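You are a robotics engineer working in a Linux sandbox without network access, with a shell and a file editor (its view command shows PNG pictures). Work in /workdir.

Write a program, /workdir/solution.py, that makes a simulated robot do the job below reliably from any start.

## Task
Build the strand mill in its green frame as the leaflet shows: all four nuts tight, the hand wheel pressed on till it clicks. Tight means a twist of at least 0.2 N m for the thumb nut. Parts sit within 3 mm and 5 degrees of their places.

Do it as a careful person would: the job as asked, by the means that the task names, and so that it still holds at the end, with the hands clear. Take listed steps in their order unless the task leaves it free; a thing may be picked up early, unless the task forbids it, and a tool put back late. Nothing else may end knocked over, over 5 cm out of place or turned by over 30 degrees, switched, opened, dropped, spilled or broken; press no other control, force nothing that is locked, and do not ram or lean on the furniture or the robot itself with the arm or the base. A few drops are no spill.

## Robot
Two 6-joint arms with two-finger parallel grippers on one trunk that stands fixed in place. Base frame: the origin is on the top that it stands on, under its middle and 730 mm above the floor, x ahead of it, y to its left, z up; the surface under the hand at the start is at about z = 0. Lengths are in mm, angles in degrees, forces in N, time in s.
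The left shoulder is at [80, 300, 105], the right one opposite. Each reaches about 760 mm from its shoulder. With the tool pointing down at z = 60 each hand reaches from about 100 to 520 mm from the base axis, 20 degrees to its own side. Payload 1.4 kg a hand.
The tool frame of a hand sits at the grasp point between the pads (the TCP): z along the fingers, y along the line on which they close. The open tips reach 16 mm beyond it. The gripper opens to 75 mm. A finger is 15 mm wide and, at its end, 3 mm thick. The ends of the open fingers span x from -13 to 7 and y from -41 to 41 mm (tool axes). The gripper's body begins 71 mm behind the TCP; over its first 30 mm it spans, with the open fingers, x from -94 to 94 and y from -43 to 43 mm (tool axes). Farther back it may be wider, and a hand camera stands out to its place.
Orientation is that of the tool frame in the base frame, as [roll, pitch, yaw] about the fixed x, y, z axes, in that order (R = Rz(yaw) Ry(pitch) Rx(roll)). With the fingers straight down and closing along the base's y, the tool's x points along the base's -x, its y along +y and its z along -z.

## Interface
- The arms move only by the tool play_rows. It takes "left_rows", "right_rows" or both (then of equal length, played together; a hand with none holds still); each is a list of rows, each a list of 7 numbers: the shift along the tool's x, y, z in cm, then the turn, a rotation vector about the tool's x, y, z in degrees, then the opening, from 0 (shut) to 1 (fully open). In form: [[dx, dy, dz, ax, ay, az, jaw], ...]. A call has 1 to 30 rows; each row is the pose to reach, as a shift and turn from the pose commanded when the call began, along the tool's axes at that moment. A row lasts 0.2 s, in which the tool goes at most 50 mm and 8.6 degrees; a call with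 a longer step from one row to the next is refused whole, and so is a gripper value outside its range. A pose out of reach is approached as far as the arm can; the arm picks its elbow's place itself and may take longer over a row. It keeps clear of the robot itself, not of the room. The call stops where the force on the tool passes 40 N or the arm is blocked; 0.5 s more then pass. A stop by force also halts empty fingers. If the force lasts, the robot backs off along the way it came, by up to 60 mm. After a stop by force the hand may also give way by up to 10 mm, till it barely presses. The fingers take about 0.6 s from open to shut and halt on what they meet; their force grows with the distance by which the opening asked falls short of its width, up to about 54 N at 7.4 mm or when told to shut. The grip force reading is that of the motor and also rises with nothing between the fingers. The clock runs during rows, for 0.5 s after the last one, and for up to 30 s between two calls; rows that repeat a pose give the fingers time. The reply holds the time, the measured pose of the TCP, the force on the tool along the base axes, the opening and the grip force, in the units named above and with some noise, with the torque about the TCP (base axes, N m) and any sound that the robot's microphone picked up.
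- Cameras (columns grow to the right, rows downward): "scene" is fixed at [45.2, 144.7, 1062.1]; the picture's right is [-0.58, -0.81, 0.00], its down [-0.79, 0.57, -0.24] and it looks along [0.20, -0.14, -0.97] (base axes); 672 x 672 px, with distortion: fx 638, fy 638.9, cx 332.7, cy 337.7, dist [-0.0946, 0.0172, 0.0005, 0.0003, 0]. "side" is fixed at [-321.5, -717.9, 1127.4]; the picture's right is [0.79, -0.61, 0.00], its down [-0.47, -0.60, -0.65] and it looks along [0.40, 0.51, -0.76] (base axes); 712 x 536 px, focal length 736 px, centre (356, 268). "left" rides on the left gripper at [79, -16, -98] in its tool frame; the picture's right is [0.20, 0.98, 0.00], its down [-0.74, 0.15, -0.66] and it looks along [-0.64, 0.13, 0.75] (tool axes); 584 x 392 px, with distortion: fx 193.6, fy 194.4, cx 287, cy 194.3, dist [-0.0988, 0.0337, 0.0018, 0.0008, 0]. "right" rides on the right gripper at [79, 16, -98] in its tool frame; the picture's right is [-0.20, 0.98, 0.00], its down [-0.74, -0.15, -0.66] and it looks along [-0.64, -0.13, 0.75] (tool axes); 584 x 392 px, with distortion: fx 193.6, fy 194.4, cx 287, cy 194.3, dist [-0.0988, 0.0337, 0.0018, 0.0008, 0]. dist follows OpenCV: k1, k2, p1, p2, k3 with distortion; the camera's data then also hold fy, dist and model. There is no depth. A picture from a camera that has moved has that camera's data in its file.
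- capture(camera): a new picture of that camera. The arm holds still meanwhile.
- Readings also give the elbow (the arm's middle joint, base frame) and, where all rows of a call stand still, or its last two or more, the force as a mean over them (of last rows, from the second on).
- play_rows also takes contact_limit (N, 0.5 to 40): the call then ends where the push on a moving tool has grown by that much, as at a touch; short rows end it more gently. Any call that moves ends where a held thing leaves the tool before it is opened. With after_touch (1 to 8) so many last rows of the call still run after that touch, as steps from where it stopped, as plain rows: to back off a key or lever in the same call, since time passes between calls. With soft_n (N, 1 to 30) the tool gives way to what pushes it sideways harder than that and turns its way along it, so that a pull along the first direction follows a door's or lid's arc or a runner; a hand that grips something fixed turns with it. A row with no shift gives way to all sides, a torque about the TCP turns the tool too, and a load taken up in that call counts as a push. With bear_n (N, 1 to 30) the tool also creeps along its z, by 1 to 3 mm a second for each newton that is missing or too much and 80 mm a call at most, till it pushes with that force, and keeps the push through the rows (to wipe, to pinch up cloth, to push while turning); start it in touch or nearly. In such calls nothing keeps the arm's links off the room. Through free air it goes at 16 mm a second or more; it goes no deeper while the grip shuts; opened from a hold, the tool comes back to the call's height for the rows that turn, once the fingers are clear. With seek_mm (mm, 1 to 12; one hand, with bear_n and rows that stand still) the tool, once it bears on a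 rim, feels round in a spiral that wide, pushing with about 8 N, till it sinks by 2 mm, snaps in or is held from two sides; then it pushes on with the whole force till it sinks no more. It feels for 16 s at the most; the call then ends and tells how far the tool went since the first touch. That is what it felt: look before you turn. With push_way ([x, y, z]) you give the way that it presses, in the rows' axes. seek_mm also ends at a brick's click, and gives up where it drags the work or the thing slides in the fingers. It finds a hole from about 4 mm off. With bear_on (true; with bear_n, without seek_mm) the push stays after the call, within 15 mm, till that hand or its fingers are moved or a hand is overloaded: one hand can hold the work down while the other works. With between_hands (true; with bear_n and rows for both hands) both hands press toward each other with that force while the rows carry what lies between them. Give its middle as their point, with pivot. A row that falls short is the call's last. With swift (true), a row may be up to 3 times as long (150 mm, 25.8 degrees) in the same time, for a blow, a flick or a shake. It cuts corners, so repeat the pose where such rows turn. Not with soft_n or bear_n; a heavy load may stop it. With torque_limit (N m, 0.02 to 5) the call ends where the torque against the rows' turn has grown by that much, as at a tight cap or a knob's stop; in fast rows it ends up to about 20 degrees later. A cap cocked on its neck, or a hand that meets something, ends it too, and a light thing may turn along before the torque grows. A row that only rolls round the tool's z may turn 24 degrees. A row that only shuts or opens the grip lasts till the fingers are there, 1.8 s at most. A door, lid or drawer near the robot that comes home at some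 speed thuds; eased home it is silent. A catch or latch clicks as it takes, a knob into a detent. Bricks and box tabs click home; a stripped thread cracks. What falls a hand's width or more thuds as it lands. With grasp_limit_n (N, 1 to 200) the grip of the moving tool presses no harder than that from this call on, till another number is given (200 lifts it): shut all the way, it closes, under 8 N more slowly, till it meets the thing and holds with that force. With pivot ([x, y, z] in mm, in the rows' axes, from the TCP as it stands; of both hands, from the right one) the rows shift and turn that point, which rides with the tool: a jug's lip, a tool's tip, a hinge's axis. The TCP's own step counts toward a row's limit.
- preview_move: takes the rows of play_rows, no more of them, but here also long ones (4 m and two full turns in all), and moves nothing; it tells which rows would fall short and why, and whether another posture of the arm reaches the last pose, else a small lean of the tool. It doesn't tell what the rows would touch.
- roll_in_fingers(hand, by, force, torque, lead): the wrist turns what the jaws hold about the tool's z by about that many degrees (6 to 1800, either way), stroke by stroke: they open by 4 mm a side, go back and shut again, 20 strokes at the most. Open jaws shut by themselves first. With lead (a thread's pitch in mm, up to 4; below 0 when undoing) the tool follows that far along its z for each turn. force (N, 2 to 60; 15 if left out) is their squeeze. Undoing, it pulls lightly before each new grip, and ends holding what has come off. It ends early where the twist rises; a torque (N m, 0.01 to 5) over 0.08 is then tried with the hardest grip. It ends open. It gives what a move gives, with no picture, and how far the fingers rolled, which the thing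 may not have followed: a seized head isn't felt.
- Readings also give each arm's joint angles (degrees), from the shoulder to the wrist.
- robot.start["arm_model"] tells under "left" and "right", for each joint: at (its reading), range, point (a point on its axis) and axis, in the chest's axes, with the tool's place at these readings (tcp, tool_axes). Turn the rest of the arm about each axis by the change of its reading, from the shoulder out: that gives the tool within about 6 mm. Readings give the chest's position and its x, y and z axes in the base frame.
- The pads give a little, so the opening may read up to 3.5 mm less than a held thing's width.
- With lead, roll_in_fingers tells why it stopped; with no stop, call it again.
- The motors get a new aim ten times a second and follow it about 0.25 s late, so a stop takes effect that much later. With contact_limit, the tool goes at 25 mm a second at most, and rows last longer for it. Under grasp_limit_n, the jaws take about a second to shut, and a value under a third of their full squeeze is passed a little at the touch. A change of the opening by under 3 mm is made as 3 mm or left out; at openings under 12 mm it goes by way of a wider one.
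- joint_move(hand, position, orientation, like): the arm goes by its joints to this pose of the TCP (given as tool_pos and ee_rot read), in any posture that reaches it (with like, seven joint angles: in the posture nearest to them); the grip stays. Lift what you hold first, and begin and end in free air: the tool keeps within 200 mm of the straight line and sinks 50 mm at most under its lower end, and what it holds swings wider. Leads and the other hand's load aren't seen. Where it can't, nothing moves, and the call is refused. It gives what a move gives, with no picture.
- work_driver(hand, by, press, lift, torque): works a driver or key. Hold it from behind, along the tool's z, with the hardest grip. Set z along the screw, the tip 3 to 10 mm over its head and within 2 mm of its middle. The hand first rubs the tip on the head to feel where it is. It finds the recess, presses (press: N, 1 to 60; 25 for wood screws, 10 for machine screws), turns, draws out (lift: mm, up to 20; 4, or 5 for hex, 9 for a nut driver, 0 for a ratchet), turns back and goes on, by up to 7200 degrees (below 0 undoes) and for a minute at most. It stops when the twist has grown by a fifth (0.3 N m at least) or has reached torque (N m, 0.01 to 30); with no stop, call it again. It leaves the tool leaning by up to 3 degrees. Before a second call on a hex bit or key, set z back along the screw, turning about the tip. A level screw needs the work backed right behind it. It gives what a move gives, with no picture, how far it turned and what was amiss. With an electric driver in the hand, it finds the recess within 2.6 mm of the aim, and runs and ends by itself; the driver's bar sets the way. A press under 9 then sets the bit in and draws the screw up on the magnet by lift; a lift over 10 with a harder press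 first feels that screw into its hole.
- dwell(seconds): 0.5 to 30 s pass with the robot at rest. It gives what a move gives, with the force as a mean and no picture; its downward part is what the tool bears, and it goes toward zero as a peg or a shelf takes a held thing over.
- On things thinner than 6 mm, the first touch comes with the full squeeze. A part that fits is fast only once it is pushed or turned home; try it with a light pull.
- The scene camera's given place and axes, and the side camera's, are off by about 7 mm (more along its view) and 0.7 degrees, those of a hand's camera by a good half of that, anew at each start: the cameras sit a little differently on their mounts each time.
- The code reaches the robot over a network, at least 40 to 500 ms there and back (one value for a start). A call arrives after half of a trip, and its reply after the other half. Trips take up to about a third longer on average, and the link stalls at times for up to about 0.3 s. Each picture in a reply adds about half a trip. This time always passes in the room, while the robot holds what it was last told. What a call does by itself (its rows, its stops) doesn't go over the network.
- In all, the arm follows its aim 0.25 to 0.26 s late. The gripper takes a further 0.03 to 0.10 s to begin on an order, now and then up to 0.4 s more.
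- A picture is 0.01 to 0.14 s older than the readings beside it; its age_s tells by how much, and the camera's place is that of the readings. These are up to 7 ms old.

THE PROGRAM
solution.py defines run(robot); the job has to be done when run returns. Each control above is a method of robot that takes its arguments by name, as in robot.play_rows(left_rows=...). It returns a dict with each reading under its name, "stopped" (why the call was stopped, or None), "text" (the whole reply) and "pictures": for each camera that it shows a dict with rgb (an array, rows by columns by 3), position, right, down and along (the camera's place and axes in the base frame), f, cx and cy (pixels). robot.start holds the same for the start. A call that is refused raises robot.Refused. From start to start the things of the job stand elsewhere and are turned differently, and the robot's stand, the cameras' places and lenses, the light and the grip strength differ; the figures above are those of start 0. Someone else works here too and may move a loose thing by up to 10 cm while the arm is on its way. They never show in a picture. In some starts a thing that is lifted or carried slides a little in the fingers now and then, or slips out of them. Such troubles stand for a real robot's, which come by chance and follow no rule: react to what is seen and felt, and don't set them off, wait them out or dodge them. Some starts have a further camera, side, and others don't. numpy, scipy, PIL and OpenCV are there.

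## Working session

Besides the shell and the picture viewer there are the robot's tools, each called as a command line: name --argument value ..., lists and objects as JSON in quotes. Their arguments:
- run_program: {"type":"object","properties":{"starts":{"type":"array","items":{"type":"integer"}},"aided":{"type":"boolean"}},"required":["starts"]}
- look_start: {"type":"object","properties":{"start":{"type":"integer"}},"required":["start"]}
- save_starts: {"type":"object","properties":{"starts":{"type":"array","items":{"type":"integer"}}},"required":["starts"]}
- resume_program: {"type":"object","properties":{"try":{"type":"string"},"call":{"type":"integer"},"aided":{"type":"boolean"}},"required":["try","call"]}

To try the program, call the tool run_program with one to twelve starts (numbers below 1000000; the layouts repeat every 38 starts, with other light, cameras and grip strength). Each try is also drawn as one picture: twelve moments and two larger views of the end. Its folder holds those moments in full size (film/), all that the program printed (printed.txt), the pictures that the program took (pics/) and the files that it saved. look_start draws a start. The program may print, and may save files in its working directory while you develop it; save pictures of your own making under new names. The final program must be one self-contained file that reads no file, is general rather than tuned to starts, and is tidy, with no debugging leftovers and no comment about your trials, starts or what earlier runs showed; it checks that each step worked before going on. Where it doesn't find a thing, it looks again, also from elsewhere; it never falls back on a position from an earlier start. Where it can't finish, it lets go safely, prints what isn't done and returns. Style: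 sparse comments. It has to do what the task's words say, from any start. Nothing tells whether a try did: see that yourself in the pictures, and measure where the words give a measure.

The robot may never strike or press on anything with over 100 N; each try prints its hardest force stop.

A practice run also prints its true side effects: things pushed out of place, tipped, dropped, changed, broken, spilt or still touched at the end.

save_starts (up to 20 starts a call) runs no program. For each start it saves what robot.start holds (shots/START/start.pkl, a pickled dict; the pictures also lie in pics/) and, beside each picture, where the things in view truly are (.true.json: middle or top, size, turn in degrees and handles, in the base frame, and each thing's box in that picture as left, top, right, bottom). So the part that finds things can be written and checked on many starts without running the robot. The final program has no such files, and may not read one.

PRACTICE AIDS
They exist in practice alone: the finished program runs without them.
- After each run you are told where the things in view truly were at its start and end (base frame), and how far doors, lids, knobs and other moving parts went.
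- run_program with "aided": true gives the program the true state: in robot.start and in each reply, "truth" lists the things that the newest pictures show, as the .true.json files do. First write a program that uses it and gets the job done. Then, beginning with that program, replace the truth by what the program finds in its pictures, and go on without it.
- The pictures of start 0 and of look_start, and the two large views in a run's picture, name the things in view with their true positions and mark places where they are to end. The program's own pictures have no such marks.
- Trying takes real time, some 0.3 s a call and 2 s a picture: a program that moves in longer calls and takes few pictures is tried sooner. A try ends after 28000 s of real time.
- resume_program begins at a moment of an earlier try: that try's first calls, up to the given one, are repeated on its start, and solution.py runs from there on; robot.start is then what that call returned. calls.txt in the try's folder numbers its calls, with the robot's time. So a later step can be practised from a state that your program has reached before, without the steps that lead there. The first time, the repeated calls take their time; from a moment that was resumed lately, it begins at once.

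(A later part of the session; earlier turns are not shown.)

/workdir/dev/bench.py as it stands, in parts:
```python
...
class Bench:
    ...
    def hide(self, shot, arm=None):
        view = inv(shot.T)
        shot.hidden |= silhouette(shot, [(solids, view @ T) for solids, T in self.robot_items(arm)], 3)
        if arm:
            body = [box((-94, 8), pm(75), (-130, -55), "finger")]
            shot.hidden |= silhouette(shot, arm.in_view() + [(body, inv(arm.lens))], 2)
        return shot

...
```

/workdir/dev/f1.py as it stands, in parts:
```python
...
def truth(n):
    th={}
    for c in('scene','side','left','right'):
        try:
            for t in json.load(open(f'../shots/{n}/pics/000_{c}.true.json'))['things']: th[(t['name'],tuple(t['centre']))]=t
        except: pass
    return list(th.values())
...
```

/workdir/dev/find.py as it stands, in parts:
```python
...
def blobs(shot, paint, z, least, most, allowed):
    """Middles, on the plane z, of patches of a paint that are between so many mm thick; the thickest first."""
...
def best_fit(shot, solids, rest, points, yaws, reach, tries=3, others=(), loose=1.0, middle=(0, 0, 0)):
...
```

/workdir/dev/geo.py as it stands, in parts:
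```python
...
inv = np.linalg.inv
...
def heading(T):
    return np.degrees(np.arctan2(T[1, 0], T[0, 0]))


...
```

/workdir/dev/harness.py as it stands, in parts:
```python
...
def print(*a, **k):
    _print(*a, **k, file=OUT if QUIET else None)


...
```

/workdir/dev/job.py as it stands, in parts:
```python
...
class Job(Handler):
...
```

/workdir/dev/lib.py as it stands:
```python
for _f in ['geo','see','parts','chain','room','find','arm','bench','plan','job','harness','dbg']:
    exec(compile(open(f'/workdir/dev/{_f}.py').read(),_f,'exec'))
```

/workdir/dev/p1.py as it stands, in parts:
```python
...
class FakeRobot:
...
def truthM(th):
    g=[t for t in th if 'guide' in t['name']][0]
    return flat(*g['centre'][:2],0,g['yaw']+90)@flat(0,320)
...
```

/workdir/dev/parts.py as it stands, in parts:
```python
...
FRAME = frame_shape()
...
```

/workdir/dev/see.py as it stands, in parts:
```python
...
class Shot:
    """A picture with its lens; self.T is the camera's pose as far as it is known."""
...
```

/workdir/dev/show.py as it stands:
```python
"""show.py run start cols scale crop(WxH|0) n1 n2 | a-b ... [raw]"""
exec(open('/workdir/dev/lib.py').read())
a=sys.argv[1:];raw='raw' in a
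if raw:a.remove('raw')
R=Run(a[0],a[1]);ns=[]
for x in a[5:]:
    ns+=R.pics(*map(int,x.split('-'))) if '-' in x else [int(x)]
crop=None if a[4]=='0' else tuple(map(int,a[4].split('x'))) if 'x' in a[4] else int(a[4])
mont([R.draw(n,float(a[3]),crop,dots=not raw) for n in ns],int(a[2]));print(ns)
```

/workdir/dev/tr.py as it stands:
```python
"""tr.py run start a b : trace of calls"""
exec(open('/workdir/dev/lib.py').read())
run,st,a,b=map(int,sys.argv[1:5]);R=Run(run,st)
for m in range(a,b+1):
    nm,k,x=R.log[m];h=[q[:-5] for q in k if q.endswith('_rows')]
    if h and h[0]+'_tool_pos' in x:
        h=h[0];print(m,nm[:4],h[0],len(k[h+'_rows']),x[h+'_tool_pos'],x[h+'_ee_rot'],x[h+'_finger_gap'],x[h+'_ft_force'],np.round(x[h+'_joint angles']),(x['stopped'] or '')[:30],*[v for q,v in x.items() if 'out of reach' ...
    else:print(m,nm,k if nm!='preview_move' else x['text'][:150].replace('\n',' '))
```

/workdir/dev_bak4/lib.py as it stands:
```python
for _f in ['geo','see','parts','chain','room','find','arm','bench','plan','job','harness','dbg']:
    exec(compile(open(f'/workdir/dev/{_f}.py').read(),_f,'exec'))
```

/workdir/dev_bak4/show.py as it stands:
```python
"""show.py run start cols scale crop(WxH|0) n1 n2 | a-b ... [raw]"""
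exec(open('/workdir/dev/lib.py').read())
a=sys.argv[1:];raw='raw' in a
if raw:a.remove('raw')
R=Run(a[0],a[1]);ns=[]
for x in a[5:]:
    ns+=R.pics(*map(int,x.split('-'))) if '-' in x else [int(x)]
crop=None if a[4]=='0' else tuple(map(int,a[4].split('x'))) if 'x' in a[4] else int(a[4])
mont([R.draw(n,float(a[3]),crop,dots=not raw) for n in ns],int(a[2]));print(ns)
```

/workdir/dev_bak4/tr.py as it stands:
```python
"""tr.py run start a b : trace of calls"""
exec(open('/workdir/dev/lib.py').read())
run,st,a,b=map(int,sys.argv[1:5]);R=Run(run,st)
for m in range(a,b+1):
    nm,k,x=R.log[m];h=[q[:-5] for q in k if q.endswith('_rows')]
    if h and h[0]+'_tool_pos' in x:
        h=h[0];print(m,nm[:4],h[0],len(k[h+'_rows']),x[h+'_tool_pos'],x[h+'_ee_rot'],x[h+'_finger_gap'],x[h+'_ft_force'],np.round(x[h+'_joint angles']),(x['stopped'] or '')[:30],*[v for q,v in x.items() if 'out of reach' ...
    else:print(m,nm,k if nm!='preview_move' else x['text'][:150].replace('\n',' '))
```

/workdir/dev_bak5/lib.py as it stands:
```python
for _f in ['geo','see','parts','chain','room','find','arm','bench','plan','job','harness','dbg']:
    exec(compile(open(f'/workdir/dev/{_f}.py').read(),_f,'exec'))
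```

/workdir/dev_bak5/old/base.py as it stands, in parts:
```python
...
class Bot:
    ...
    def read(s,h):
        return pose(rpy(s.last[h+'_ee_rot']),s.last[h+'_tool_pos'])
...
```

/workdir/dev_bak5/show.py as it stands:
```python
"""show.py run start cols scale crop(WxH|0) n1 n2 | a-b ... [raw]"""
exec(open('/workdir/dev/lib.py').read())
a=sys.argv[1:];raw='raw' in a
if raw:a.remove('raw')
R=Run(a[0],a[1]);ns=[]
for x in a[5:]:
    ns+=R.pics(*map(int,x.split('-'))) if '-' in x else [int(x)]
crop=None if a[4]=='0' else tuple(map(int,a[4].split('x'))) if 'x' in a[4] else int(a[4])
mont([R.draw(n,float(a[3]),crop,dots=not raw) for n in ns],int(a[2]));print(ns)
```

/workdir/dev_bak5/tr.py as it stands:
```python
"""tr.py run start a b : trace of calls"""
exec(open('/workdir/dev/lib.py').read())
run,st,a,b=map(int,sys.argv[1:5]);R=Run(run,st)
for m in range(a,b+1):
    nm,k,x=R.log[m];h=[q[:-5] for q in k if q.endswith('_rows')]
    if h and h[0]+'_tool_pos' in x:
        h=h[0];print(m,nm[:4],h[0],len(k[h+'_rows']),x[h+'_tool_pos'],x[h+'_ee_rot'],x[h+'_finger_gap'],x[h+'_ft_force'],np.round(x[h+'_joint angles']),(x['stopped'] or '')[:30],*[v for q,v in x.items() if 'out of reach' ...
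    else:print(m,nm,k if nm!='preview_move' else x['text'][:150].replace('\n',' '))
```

View /workdir/runs/035_start27/film.png

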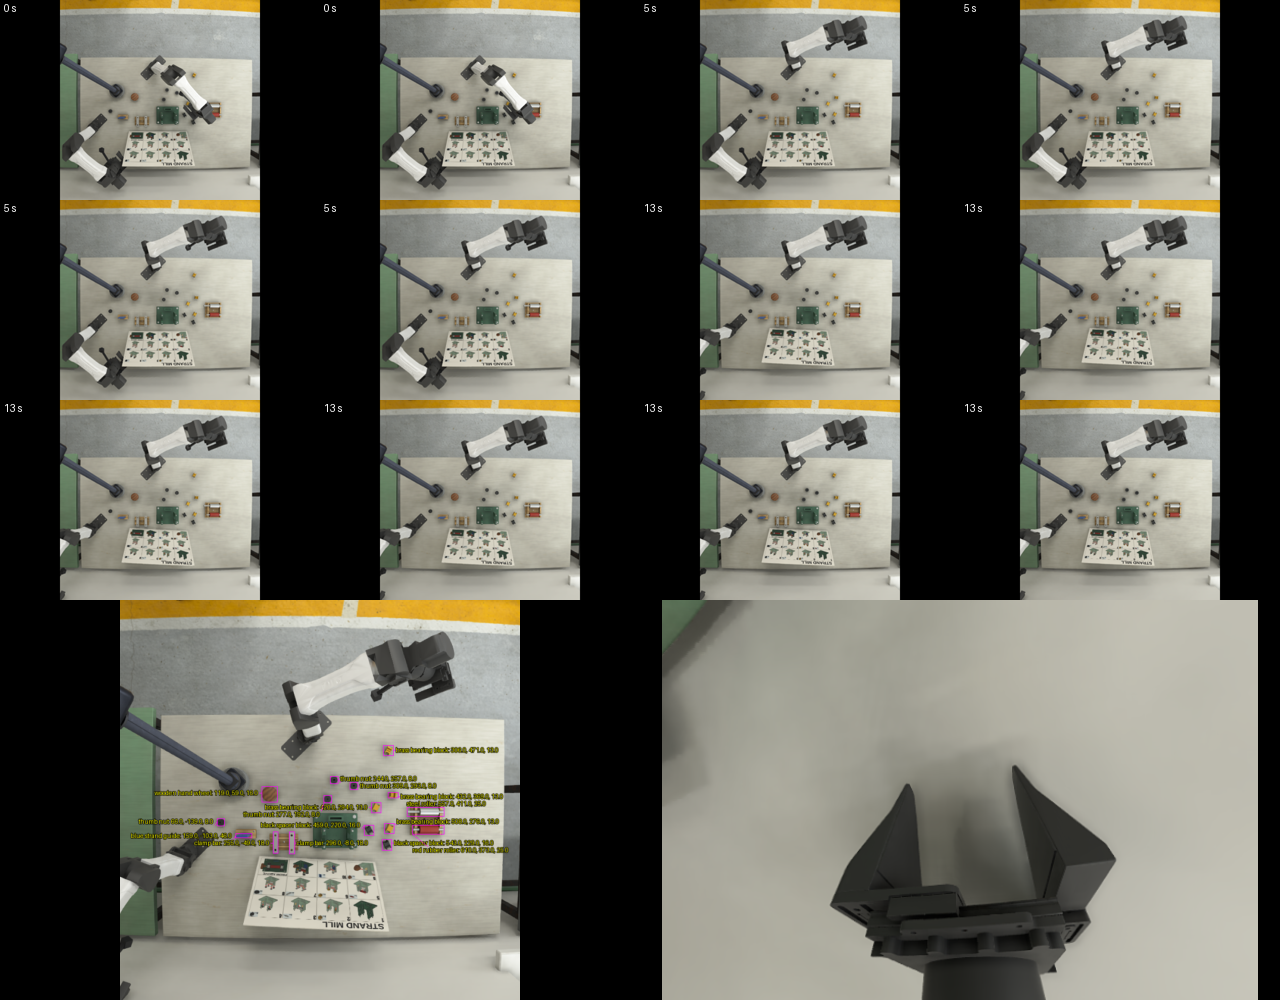

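```bash
cd /workdir/dev && python3 tr.py 35 27 1 3 | cut -c1-220; python3 - <<'EOF'
exec(open('/workdir/dev/lib.py').read())
R=Run(35,27);print(R.log[0][2]['text'][:900]);print(R.log[2][2]['text'][:1200])
EOF
tail -22 ../runs/035_start24/out.txt | cut -c1-170; grep -n "fingers missed" -B12 -A3 ../runs/035_start29/out.txt | cut -c1-190
```

```text
1 play l 21 [214.7, 593.7, 351.0] [179.6, 49.1, -118.5] 75.0 [0.1, 0.7, 1.6] [-62.  -5.   0.  65.  71.  90.  -0.] 
2 play r 25 [296.7, -505.8, 342.5] [177.8, 45.6, 138.1] 75.0 [0.0, -0.4, 0.5] [-42.  -6.   0.  66.  74.  88.  -0.] stopped in row 21 (right hand)
3 play r 11 [215.8, -580.0, 348.1] [-179.5, 47.2, 121.6] 75.0 [-1.9, 9.1, -3.5] [-62.  -6.   0.  65.  73.  88.  -2.] 
time_s: 0.0
left_tool_pos: [399.5, 297.4, 118.6]
left_ee_rot: [-179.7, 0.6, -179.7]
left_ft_force: [0.5, 1.0, 0.5]
left_wrist_torque: [-0.01, 0.0, -0.02]
left_finger_gap: 75.0
left_finger_force: 0.0
left_joint angles: [0.2, 24.5, 0.0, 76.1, 78.8, 89.7, 0.5]
left_elbow: [188.9, 298.8, 344.9]
right_tool_pos: [307.0, -299.3, 131.3]
right_ee_rot: [-179.8, 0.1, 179.8]
right_ft_force: [-0.8, -0.3, 0.1]
right_wrist_torque: [-0.03, -0.02, -0.02]
right_finger_gap: 75.0
right_finger_force: 0.0
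right_joint angles: [0.2, 4.1, 0.0, 98.9, 76.9, 90.2, 0.4]
right_elbow: [99.2, -300.0, 368.1]
chest position: [0.0, 0.1, 104.8]
chest axes: [[1.0, 0.0, 0.0], [0.0, 1.0, 0.0], [0.0, 0.0, 1.0]]
time_s: 9.9
left_tool_pos: [214.8, 593.6, 350.9]
left_ee_rot: [179.6, 49.1, -118.5]
left_ft_force: [-1.0, -0.1, -0.5]
left_wrist_torque: [0.0, -0.01, -0.01]
left_finger_gap: 75.0
left_finger_force: 0.1
left_joint angles: [-62.2, -5.2, 0.0, 65.5, 70.6, 89.8, -0.5]
left_elbow: [58.0, 296.1, 368.1]
right_tool_pos: [296.7, -505.8, 342.5]
right_ee_rot: [177.8, 45.6, 138.1]
right_ft_force: [0.0, -0.4, 0.5]
right_wrist_torque: [0.06, 0.02, 0.02]
right_finger_gap: 75.0
right_finger_force: 0.1
right_joint angles: [-42.3, -6.4, 0.0, 66.3, 74.4, 87.5, -0.3]
right_elbow: [53.0, -293.9, 367.0]
right joints allow a turn about the tool's z of: [120.0, -120.0]
chest position: [0.0, 0.1, 104.8]
chest axes: [[1.0, 0.0, 0.0], [0.0, 1.0, 0.0], [0.0, 0.0, 1.0]]
stops so far: 1, the hardest at 40 N
stopped in row 21 (right hand): the force on the tool passed its limit at 40 N (the readings are from after the stop); the commanded pose is now the measured one
# 591 done t=1636
plan brass block [-38.55 143.82  13.  ] right None 60 0.0
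  recognise 595 [('brass', '0.86/92', '-1.0'), ('brass', '0.47/37', '0.0'), ('brass', '0.37/25', '0.0')]
  recognise 597 [('brass', '0.87/124 0.86/101', '-1.0'), ('brass', '0.86/92 0.87/113', '-1.0'), ('brass', '0.87/113 0.86/92', '-1.0')]
  locate brass block 0.87 a0.83 n130 s0.3 True 597 [-0.19 -0.01 -0.01] [ 0.03 -0.01  0.13 -0.01  0.03  0.  ]
  review brass block [-39.44 142.68  13.  ] 0.14
# 597 done t=1659
plan brass block [-39.44 142.68  13.  ] left upper right brass block 6 9.0
  recognise 601 [('brass', '0.40/40', '-1.0'), ('brass', '0.40/37', '-1.0'), ('brass', '0.28/16', '0.0')]
  recognise 603 [('brass', '0.38/10 0.62/64', '1.0'), ('brass', '0.62/63 0.38/10', '1.0'), ('brass', '0.73/25 0.40/40', '-1.0')]
  locate brass block 0.62 a0.85 n78 s0.2 True 603 [0.02 0.03 0.08] [ 0.   -0.    0.01 -0.02  0.01  0.01]
  review brass block [-38.   143.65  13.  ] 0.17
# 603 done t=1678
plan brass block [-38.   143.65  13.  ] right None 60 0.0
  recognise 607 [('brass', '0.82/87', '-1.0'), ('brass', '0.46/36', '0.0'), ('brass', '0.66/23', '1.0')]
  recognise 609 [('brass', '0.87/124 0.82/96', '-1.0'), ('brass', '0.87/112 0.82/87', '-1.0'), ('brass', '0.82/87 0.87/112', '-1.0')]
  locate brass block 0.86 a0.82 n129 s1.0 True 609 [ 0.53 -0.03 -0.  ] [-0.17  0.01 -0.41 -0.02  0.01  0.01]
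  review brass block [-40.38 143.11  13.  ] 0.15
# 609 done t=1702
>> GAVE UP the brass block takes too many tries
>> done 7 of 16
>> calls 611 cpu 209
570-  grip 0.79 n67 s0.4 729 [-0.09  0.07  0.19  0.   -0.04 -0.  ] free 0.80 n67 [-0.14  0.08  0.29  0.02 -0.1  -0.01]
571-  hover 16 [-0.92  0.3  -0.45  0.09 -0.42 -0.04] -> [ 1.16  0.17 -0.01 -0.02 -0.44  0.05]
572-  press 12.0 lag [-0.3   0.92 -0.01] force [2.2 5.1 3. ] 730
573-  press 9.5 lag [-0.76  1.43 -1.57] force [1.3 4.1 4.5] 731
574-  press 7.0 lag [-0.2   1.35  0.44] force [ 1.1  1.  -1.1] 732
575-back left thumb nut right felt [-0.04 -0.62  0.  ] 732
576-  press 3.5 lag [-0.28  0.4  -2.28] force [-2.2 -0.7 -0.3] 733
577-  press 5.5 lag [-0.46  0.45 -0.88] force [-3.9 -4.3 -3.7] 734
578-# 736 done t=1420
579-stroke back left thumb nut right 19 lean 40
580-  frame right 0.81 n69 s3.1 True 738 [ 0.44 -1.38 -0.37  0.29  0.14 -0.14]
581-  check back left thumb nut 0.64 a0.87 n70 [-0.13 -0.19  0.71] 738
582:>> TROUBLE 744 the fingers missed the back left thumb nut
583-stroke back left thumb nut right 19 lean 40
584-  frame right 0.84 n70 s1.8 True 747 [ 0.41 -0.56 -0.35  0.13  0.08 -0.08]
585-  check back left thumb nut 0.57 a0.88 n63 [-0.27  0.1   0.4 ] 747
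586:>> TROUBLE 753 the fingers missed the back left thumb nut
587-stroke back left thumb nut right 19 lean 40
588-  frame right 0.80 n69 s0.7 True 756 [ 0.23  0.06 -0.04 -0.    0.03  0.08]
589-  check back left thumb nut 0.46 a0.80 n50 [0.02 0.11 0.63] 756
```

```bash
cd /workdir/dev && cat > c5.py <<'EOF'
exec(open('p1.py').read().split("if __name__")[0])
for n in sorted(f2.R):
    r=FakeRobot();r.start=pickle.load(open(f'../shots/{n}/start.pkl','rb'))
    with contextlib.redirect_stdout(io.StringIO()):b=Job(r)
    th=f2.truth(n);Mt=truthM(th)
    shot=b.hide(Shot(r.start['pictures']['scene']))
    points = blobs(shot, "green", 30, 12, 90, lambda p: 0 < p[0] < 650 and abs(p[1]) < 450)
    fit = best_fit(shot, FRAME, np.eye(4), points[:6], range(-90, 91, 10), 50, loose=3)
    print(n,'mill',Mt[:2,3].round(),round(heading(Mt)),'feet',[(inv(Mt)@a.base)[:2,3].round().tolist() for a in b.arms],'tcp',[a.read[:3,3].round().tolist() for a in b.arms], 'fit',fit and ('%.2f'%fit.score,(fit.place[:2,3]-Mt[:2,3]).round().tolist(),round(heading(fit.place)-heading(Mt))))
EOF
python3 c5.py
```

```text
0 mill [335. -90.] 0 feet [[-275.0, 390.0], [-275.0, -210.0]] tcp [[399.0, 297.0, 126.0], [398.0, -297.0, 131.0]] fit ('0.84', [-5.0, -3.0], 0)
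1 mill [335.  10.] 0 feet [[-275.0, 290.0], [-275.0, -310.0]] tcp [[399.0, 297.0, 126.0], [398.0, -298.0, 131.0]] fit ('0.83', [-10.0, 13.0], 1)
2 mill [335. -90.] 0 feet [[-275.0, 390.0], [-275.0, -210.0]] tcp [[400.0, 297.0, 119.0], [398.0, -298.0, 131.0]] fit ('0.92', [8.0, 16.0], 1)
3 mill [385. 123.] -45 feet [[-355.0, -105.0], [69.0, -529.0]] tcp [[400.0, 297.0, 116.0], [307.0, -298.0, 130.0]] fit ('0.85', [18.0, -6.0], 0)
4 mill [335. 110.] 0 feet [[-275.0, 190.0], [-275.0, -410.0]] tcp [[399.0, 297.0, 135.0], [397.0, -298.0, 130.0]] fit ('0.79', [-3.0, 31.0], 1)
5 mill [335.  60.] 0 feet [[-275.0, 240.0], [-275.0, -360.0]] tcp [[399.0, 298.0, 125.0], [399.0, -298.0, 131.0]] fit ('0.88', [5.0, 4.0], 0)
6 mill [335. 110.] 0 feet [[-275.0, 190.0], [-275.0, -410.0]] tcp [[398.0, 297.0, 132.0], [398.0, -298.0, 131.0]] fit ('0.79', [14.0, 1.0], 0)
7 mill [335.  60.] 0 feet [[-275.0, 240.0], [-275.0, -360.0]] tcp [[399.0, 297.0, 133.0], [397.0, -298.0, 132.0]] fit ('0.93', [11.0, -5.0], 0)
8 mill [335.  10.] 0 feet [[-275.0, 290.0], [-275.0, -310.0]] tcp [[399.0, 298.0, 126.0], [398.0, -298.0, 131.0]] fit ('0.85', [6.0, -14.0], -1)
9 mill [335. 110.] 0 feet [[-275.0, 190.0], [-275.0, -410.0]] tcp [[400.0, 297.0, 114.0], [398.0, -297.0, 131.0]] fit ('0.86', [-10.0, -8.0], 0)
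10 mill [335. -90.] 0 feet [[-275.0, 390.0], [-275.0, -210.0]] tcp [[399.0, 298.0, 132.0], [399.0, -298.0, 131.0]] fit ('0.85', [10.0, 6.0], 0)
11 mill [335. -90.] 0 feet [[-275.0, 390.0], [-275.0, -210.0]] tcp [[398.0, 297.0, 133.0], [397.0, -297.0, 132.0]] fit ('0.93', [10.0, -7.0], 0)
12 mill [335.  10.] 0 feet [[-275.0, 290.0], [-275.0, -310.0]] tcp [[398.0, 298.0, 132.0], [400.0, -297.0, 131.0]] fit ('0.89', [11.0, 1.0], 0)
13 mill [335. -40.] 0 feet [[-275.0, 340.0], [-275.0, -260.0]] tcp [[397.0, 297.0, 133.0], [399.0, -298.0, 131.0]] fit ('0.83', [9.0, -14.0], 0)
14 mill [335. 110.] 0 feet [[-275.0, 190.0], [-275.0, -410.0]] tcp [[398.0, 297.0, 134.0], [398.0, -298.0, 131.0]] fit ('0.87', [-2.0, -2.0], 0)
15 mill [285. 160.] 0 feet [[-225.0, 140.0], [-225.0, -460.0]] tcp [[399.0, 297.0, 132.0], [398.0, -297.0, 131.0]] fit ('0.94', [3.0, 16.0], 0)
17 mill [335.  10.] 0 feet [[-275.0, 290.0], [-275.0, -310.0]] tcp [[397.0, 297.0, 130.0], [400.0, -298.0, 130.0]] fit ('0.90', [-28.0, -6.0], 1)
18 mill [335.  10.] 0 feet [[-275.0, 290.0], [-275.0, -310.0]] tcp [[398.0, 297.0, 134.0], [397.0, -298.0, 132.0]] fit ('0.87', [14.0, -15.0], 0)
19 mill [285. 110.] 0 feet [[-225.0, 190.0], [-225.0, -410.0]] tcp [[399.0, 298.0, 119.0], [398.0, -297.0, 131.0]] fit ('0.81', [-25.0, -3.0], 0)
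20 mill [335. -90.] 0 feet [[-275.0, 390.0], [-275.0, -210.0]] tcp [[396.0, 297.0, 132.0], [400.0, -298.0, 131.0]] fit ('0.87', [10.0, 3.0], -1)
21 mill [285. 160.] 0 feet [[-225.0, 140.0], [-225.0, -460.0]] tcp [[307.0, 298.0, 132.0], [398.0, -298.0, 131.0]] fit ('0.85', [-9.0, 12.0], 1)
22 mill [335. 110.] 0 feet [[-275.0, 190.0], [-275.0, -410.0]] tcp [[398.0, 297.0, 125.0], [399.0, -297.0, 131.0]] fit ('0.91', [-9.0, -5.0], 0)
23 mill [335. 110.] 0 feet [[-275.0, 190.0], [-275.0, -410.0]] tcp [[400.0, 297.0, 110.0], [397.0, -298.0, 132.0]] fit ('0.88', [13.0, 11.0], 0)
24 mill [335.  10.] 0 feet [[-275.0, 290.0], [-275.0, -310.0]] tcp [[398.0, 297.0, 135.0], [397.0, -298.0, 132.0]] fit ('0.89', [-3.0, 9.0], 0)
25 mill [335. 110.] 0 feet [[-275.0, 190.0], [-275.0, -410.0]] tcp [[400.0, 298.0, 112.0], [399.0, -297.0, 131.0]] fit ('0.87', [12.0, 5.0], 0)
26 mill [335.  10.] 0 feet [[-275.0, 290.0], [-275.0, -310.0]] tcp [[398.0, 297.0, 135.0], [399.0, -298.0, 131.0]] fit ('0.94', [7.0, 4.0], 0)
27 mill [385. 123.] -45 feet [[-355.0, -105.0], [69.0, -529.0]] tcp [[400.0, 297.0, 119.0], [307.0, -299.0, 131.0]] fit ('0.86', [8.0, 15.0], 0)
28 mill [335.  10.] 0 feet [[-275.0, 290.0], [-275.0, -310.0]] tcp [[399.0, 297.0, 132.0], [398.0, -297.0, 131.0]] fit ('0.81', [-4.0, -5.0], 0)
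29 mill [335.  10.] 0 feet [[-275.0, 290.0], [-275.0, -310.0]] tcp [[400.0, 297.0, 115.0], [400.0, -297.0, 131.0]] fit ('0.85', [10.0, -9.0], 0)
30 mill [285.  60.] 0 feet [[-225.0, 240.0], [-225.0, -360.0]] tcp [[400.0, 297.0, 110.0], [398.0, -297.0, 131.0]] fit ('0.92', [4.0, -4.0], 0)
31 mill [335.  10.] 0 feet [[-275.0, 290.0], [-275.0, -310.0]] tcp [[399.0, 298.0, 132.0], [398.0, -298.0, 131.0]] fit ('0.85', [-1.0, -8.0], -1)
32 mill [335. -90.] 0 feet [[-275.0, 390.0], [-275.0, -210.0]] tcp [[399.0, 297.0, 124.0], [400.0, -297.0, 131.0]] fit ('0.85', [4.0, 18.0], 1)
33 mill [335. 110.] 0 feet [[-275.0, 190.0], [-275.0, -410.0]] tcp [[398.0, 297.0, 133.0], [399.0, -297.0, 131.0]] fit ('0.88', [1.0, -5.0], 0)
34 mill [335.  60.] 0 feet [[-275.0, 240.0], [-275.0, -360.0]] tcp [[398.0, 297.0, 132.0], [399.0, -298.0, 131.0]] fit ('0.83', [-2.0, -10.0], 0)
35 mill [335. -90.] 0 feet [[-275.0, 390.0], [-275.0, -210.0]] tcp [[398.0, 297.0, 130.0], [400.0, -298.0, 131.0]] fit ('0.89', [17.0, -8.0], 0)
36 mill [335.  10.] 0 feet [[-275.0, 290.0], [-275.0, -310.0]] tcp [[397.0, 297.0, 133.0], [398.0, -298.0, 131.0]] fit ('0.89', [13.0, -8.0], 0)
37 mill [335.  10.] 0 feet [[-275.0, 290.0], [-275.0, -310.0]] tcp [[399.0, 298.0, 119.0], [398.0, -297.0, 131.0]] fit ('0.79', [4.0, 13.0], 0)
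38 mill [335. -90.] 0 feet [[-275.0, 390.0], [-275.0, -210.0]] tcp [[399.0, 298.0, 126.0], [399.0, -297.0, 131.0]] fit ('0.95', [1.0, -2.0], 0)
54 mill [385. 123.] -45 feet [[-355.0, -105.0], [69.0, -529.0]] tcp [[398.0, 297.0, 130.0], [308.0, -298.0, 295.0]] fit ('0.52', [-11.0, -6.0], 0)
```

```bash
cd /workdir/dev && sed -n 1,40p find.py; sed -n 56,140p find.py
```

```text
# ---------------------------------------------------------------- finding things that stand on the table

ASKEW = 14.0
SHEET_LEAN = pose(R=rot(EY * 28))
LEAFLET = [prism([(-6, 0), (195, 0), (195, 30), (150, 272), (136, 272)], -213, 213, "steel", axis=1)]


def placed(solids, T):
    return [Solid(carry(T, s.points), s.paint, s.bevel, placed(s.cuts, T)) for s in solids]


class Holder:
    """A wooden holder with the parts that lie on it at first."""

    def __init__(self, solids, paint, height, parts, span):
        self.solids, self.paint, self.height, self.parts, self.span = solids, paint, height, parts, span
        self.full = solids + [s for kind, T in parts for s in placed(kind.solids, T)]


HOLDERS = (Holder(CRADLE, "red", 25, [(STEEL, pose((-32, 0, 25))), (RED, pose((32, 0, 25)))], 360),
           Holder(STAND, "blue", 55, [(GUIDE, pose((0, 0, 46)))], 180),
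           Holder(RACK, "wood", 10, [(BAR, pose((0, y, 18))) for y in pm(29)], 180))


def blobs(shot, paint, z, least, most, allowed):
    """Middles, on the plane z, of patches of a paint that are between so many mm thick; the thickest first."""
    mask = ((shot.masks[paint] > 0.4) & ~shot.hidden).astype(np.uint8)
    mask = cv2.morphologyEx(mask, cv2.MORPH_CLOSE, np.ones((3, 3), np.uint8))
    depth = cv2.GaussianBlur(cv2.distanceTransform(mask, cv2.DIST_L2, 5), (0, 0), 1)
    rows, columns = np.nonzero((depth == cv2.dilate(depth, np.ones((7, 7)))) & (depth > 1.2))
    points = shot.on_plane(np.c_[columns, rows], z)
    thick = depth[rows, columns] * carry(inv(shot.T), points)[:, 2] / shot.focal[0]
    out = []
    for k in np.argsort(-thick):
        if least < thick[k] < most and allowed(points[k]) and all(norm(points[k] - p) > 14 for p in out):
            out.append(points[k])
    return out


        yield gain, share, shifted(T, shot.on_plane(shot.pixels(carry(moved, middle)), anchor[2]) - anchor)


def settle_on(shot, solids, T, reaches, others=(), loose=1.0):
    """Fits a thing that stands level, or lies askew; the fit gets its pose and a merit."""
    fit = Fit(shot, [(solids, inv(shot.T) @ T)] + list(others), 0, table_doubt(T, loose=loose), reaches)
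    fit.place, fit.askew = shot.T @ fit.T, loose == ASKEW
    if not fit.askew:
        spot = shot.on_plane(shot.pixels(fit.T[:3, 3]), T[2, 3])
        fit.place = pose(spot, rot(EZ * rotvec(fit.place @ inv(T))[2]) @ T[:3, :3])
    fit.gain, fit.share, _ = cover(shot, solids, fit.T, 0)
    fit.merit = fit.count * (1 - 0.12 / max(fit.score, 0.12)) * ramp(fit.share, 0, 0.15)
    return fit


def best_fit(shot, solids, rest, points, yaws, reach, tries=3, others=(), loose=1.0, middle=(0, 0, 0)):
    starts = []
    for _, share, T in sorted((g for p in points for g in guesses(shot, solids, rest, p, yaws, reach, middle)),
                              key=lambda g: -g[0]):
        if share > 0.05 and len(starts) < tries and all(
                norm(T[:3, 3] - S[:3, 3]) > 25 or 20 < norm(rotvec(T @ inv(S))) % 180 < 160 or yaws[-1] > 180
                and norm(rotvec(T @ inv(S))) > 20 for S in starts):
            starts.append(T)
    if solids is STEEL.solids:  # its bright stripe may pass for an edge
        starts += [T @ pose(EX * x) for T in starts[:2] for x in pm(7)]
    near = starts and shot.focal[0] > 0.7 * norm(starts[0][:3, 3] - shot.T[:3, 3])
    reaches = (6, 4, 3, 2) if near or len(solids) > 2 else (3, 2, 2)
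    fits = [settle_on(shot, solids, T, (8,) * (loose == ASKEW) + reaches, others, loose) for T in starts]
    return max(fits, key=lambda f: f.merit, default=None)


def leaflet_merit(shot, places):
    """The leaflet shows as three rows of four pictures with clear gutters; places are rows of x, y and heading."""
    marks = carry(SHEET_LEAN, [(0, y + dy, z + dz) for y in (-151, -50, 50, 151) for z in (36, 124, 212)
                               for dy, dz in ((0, 0), (-46, 5), (46, 5), (0, 45))])
    light = cv2.GaussianBlur(shot.rgb.mean(2), (0, 0), 1.5)
    paper = cv2.morphologyEx(light, cv2.MORPH_CLOSE, np.ones((51, 51), np.uint8))
    ink = cv2.GaussianBlur(np.clip(1 - light / (paper + 0.01), 0, 0.4), (0, 0), 2.5)
    out = []
    for part in np.array_split(places, len(places) // 2000 + 1):
        c, s = np.cos(np.radians(part[:, 2:])), np.sin(np.radians(part[:, 2:]))
        p = np.stack([part[:, :1] + c * marks[:, 0] - s * marks[:, 1], part[:, 1:2] + s * marks[:, 0] + c * marks[:, 1],
                      marks[:, 2] + 0 * c], -1)
        uv = shot.project(p)
        column, row = np.clip(uv.round().astype(int), 0, shot.size - 1).transpose(2, 0, 1)
        seen = (shot.shows(uv) & ~shot.hidden[row, column]).reshape(len(p), 12, 4)
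        dark = ink[row, column].reshape(len(p), 12, 4)
        gutter = (dark * seen)[..., 1:].sum(2) / np.maximum(seen[..., 1:].sum(2), 1)
        out.append((np.clip(dark[..., 0] - gutter - 0.08, -0.12, 0.12) * seen[..., 0] * (seen.sum(2) > 2)).sum(1))
    return np.concatenate(out)


def find_leaflet(shots):
    places = np.mgrid[70:330:12, -330:330:12, -28:29:7].reshape(3, -1).T.astype(float)
    places = places[np.argsort(-sum(leaflet_merit(shot, places) for shot in shots))[:20]]
    places = (places[:, None] + np.mgrid[-8:9:4, -8:9:4, -4:5:2].reshape(3, -1).T).reshape(-1, 3)
    merits = sum(leaflet_merit(shot, places) for shot in shots)
    x, y, yaw = places[merits.argmax()]
    return flat(x, y, 0, yaw), merits.max()


def find_holder(shot, holder, allowed):
    points = blobs(shot, holder.paint, holder.height, 2.5, 36, allowed)
    middle = next((s.middle for s in holder.full if s.paint == holder.paint and holder.paint != "wood"), np.zeros(3))
    return best_fit(shot, holder.full, np.eye(4), points[:8], range(0, holder.span, 15), 35, middle=middle, loose=2)


# For each paint: the height and least and most thickness of its patches, and the paints that look like it.
PATCHES = {"brass": (13, 4, 22, ("wood", "brown")), "black": (12, 5, 22, ("steel",)), "brown": (25, 10, 36, ("wood", "brass")),
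           "red": (15, 7, 22, ()), "blue": (5, 8, 28, ()), "steel": (8, 0, 0, PAINTS)}


def busy_spots(shot, z, allowed, count=14):
    """Places on the plane z with the most edges round them that nothing known accounts for."""
    busy = cv2.GaussianBlur(norm(shot.edges, axis=2) ** 3 * ~shot.hidden, (0, 0), 8)
    rows, columns = np.nonzero((busy == cv2.dilate(busy, np.ones((9, 9)))) & (busy > 0.04))
    out = []
    for point in shot.on_plane(np.c_[columns, rows], z)[np.argsort(-busy[rows, columns])]:
        if len(out) < count and allowed(point) and all(norm(point - p) > 30 for p in out):
            out.append(point)
    return out


def unchanged(shot, earlier):
    """Where two shots of a fixed camera both show the same, for some way round."""
```

```bash
cd /workdir/dev && python3 show.py 35 24 3 2 500 599-609; python3 tr.py 35 29 736 762 | cut -c1-200
```

```text
[601, 603, 607, 609]
736 play r 4 [354.4, 66.4, 194.9] [176.4, 34.3, -168.2] 37.8 [-1.9, -2.9, -2.7] [ 55.  29.   0.  55.  67. 110.  37.] 
737 play r 19 [370.1, 66.9, 183.2] [-172.0, 39.9, -56.6] 37.8 [0.1, 1.7, 0.3] [ 42.  40.   0.  40.  83.  52. -73.] 
738 capture {'camera': 'right'}
739 play r 2 [366.1, 65.4, 182.7] [-172.9, 40.3, -57.0] 37.4 [4.1, 3.0, 3.5] [ 42.  39.   0.  41.  83.  52. -73.] 
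740 play r 4 [364.2, 67.8, 178.7] [-171.1, 42.8, -55.4] 37.4 [3.5, -4.5, 17.3] [ 41.  36.   0.  49.  77.  50. -73.] 
741 play r 3 [362.5, 66.8, 174.9] [-172.8, 42.9, -57.0] 37.4 [1.8, -7.1, 22.3] [ 41.  36.   0.  50.  77.  49. -73.] 
742 play r 3 [362.3, 66.7, 171.0] [-173.3, 42.9, -57.4] 37.4 [1.8, -6.0, 23.6] [ 41.  36.   0.  50.  77.  49. -72.] 
743 play r 3 [361.9, 66.7, 170.6] [-172.9, 42.7, -57.2] 37.1 [5.4, -4.2, 27.0] [ 41.  36.   0.  51.  76.  50. -72.] 
744 play r 2 [351.1, 62.7, 168.5] [-177.3, 43.0, -60.1] 0.0 [-1.0, -6.6, 23.6] [ 42.  36.   0.  51.  79.  49. -72.] 
745 play r 4 [350.5, 63.1, 176.7] [-177.4, 42.6, -59.9] 0.0 [0.1, -5.2, 10.2] [ 42.  37.   0.  46.  82.  49. -72.] 
746 play r 4 [364.6, 66.7, 184.1] [-173.1, 40.9, -57.2] 37.8 [-4.7, -3.7, -3.3] [ 42.  39.   0.  41.  83.  52. -73.] 
747 capture {'camera': 'right'}
748 play r 2 [364.6, 66.8, 184.1] [-173.1, 40.9, -57.2] 37.8 [-4.1, -3.3, -3.3] [ 42.  39.   0.  41.  83.  52. -73.] 
749 play r 4 [362.5, 68.6, 178.2] [-171.3, 43.2, -55.6] 37.8 [0.3, -5.6, 15.7] [ 41.  36.   0.  50.  76.  49. -73.] 
750 play r 3 [361.1, 67.2, 174.5] [-173.3, 43.1, -57.4] 37.8 [0.8, -6.2, 21.0] [ 41.  36.   0.  50.  78.  49. -72.] 
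751 play r 3 [360.6, 66.8, 172.4] [-173.4, 43.1, -57.4] 37.4 [3.4, -6.5, 25.1] [ 41.  36.   0.  50.  77.  49. -72.] 
752 play r 3 [360.8, 67.3, 170.5] [-173.7, 43.0, -57.7] 37.4 [2.4, -6.0, 23.4] [ 41.  36.   0.  50.  77.  49. -72.] 
753 play r 2 [350.2, 63.9, 169.6] [-177.1, 43.5, -59.7] 0.0 [-0.7, -6.2, 22.7] [ 42.  36.   0.  51.  79.  48. -72.] 
754 play r 4 [350.0, 64.3, 176.8] [-177.5, 43.2, -59.6] 0.0 [-0.6, -5.4, 11.0] [ 42.  38.   0.  46.  82.  48. -72.] 
755 play r 4 [362.9, 65.0, 181.9] [-173.7, 40.6, -57.5] 37.8 [3.7, 2.9, 1.4] [ 42.  39.   0.  42.  83.  52. -73.] 
756 capture {'camera': 'right'}
757 play r 2 [362.8, 64.9, 181.8] [-173.7, 40.6, -57.5] 37.8 [2.1, 2.2, -0.1] [ 42.  39.   0.  42.  83.  52. -73.] 
758 play r 4 [357.3, 61.3, 160.9] [-176.2, 40.3, -58.9] 37.8 [1.9, 0.1, 0.9] [ 42.  37.   0.  50.  79.  52. -73.] 
759 play r 2 [359.4, 60.7, 161.1] [-175.7, 39.9, -58.9] 37.8 [5.0, 2.0, 2.1] [ 42.  37.   0.  51.  78.  52. -73.] 
760 play r 2 [359.8, 59.7, 161.9] [-175.8, 40.0, -59.3] 37.8 [-3.0, -1.7, -2.0] [ 42.  37.   0.  51.  78.  52. -72.] 
761 play r 2 [359.4, 59.4, 162.8] [-175.8, 40.0, -59.7] 25.0 [4.9, 3.5, 5.5] [ 42.  36.   0.  51.  78.  52. -72.] 
762 play r 20 [350.0, 69.9, 165.5] [173.7, 41.5, 159.1] 25.0 [-1.9, -4.8, -2.5] [ 61.  36.   0.  52.  77. 130.  74.] 
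```

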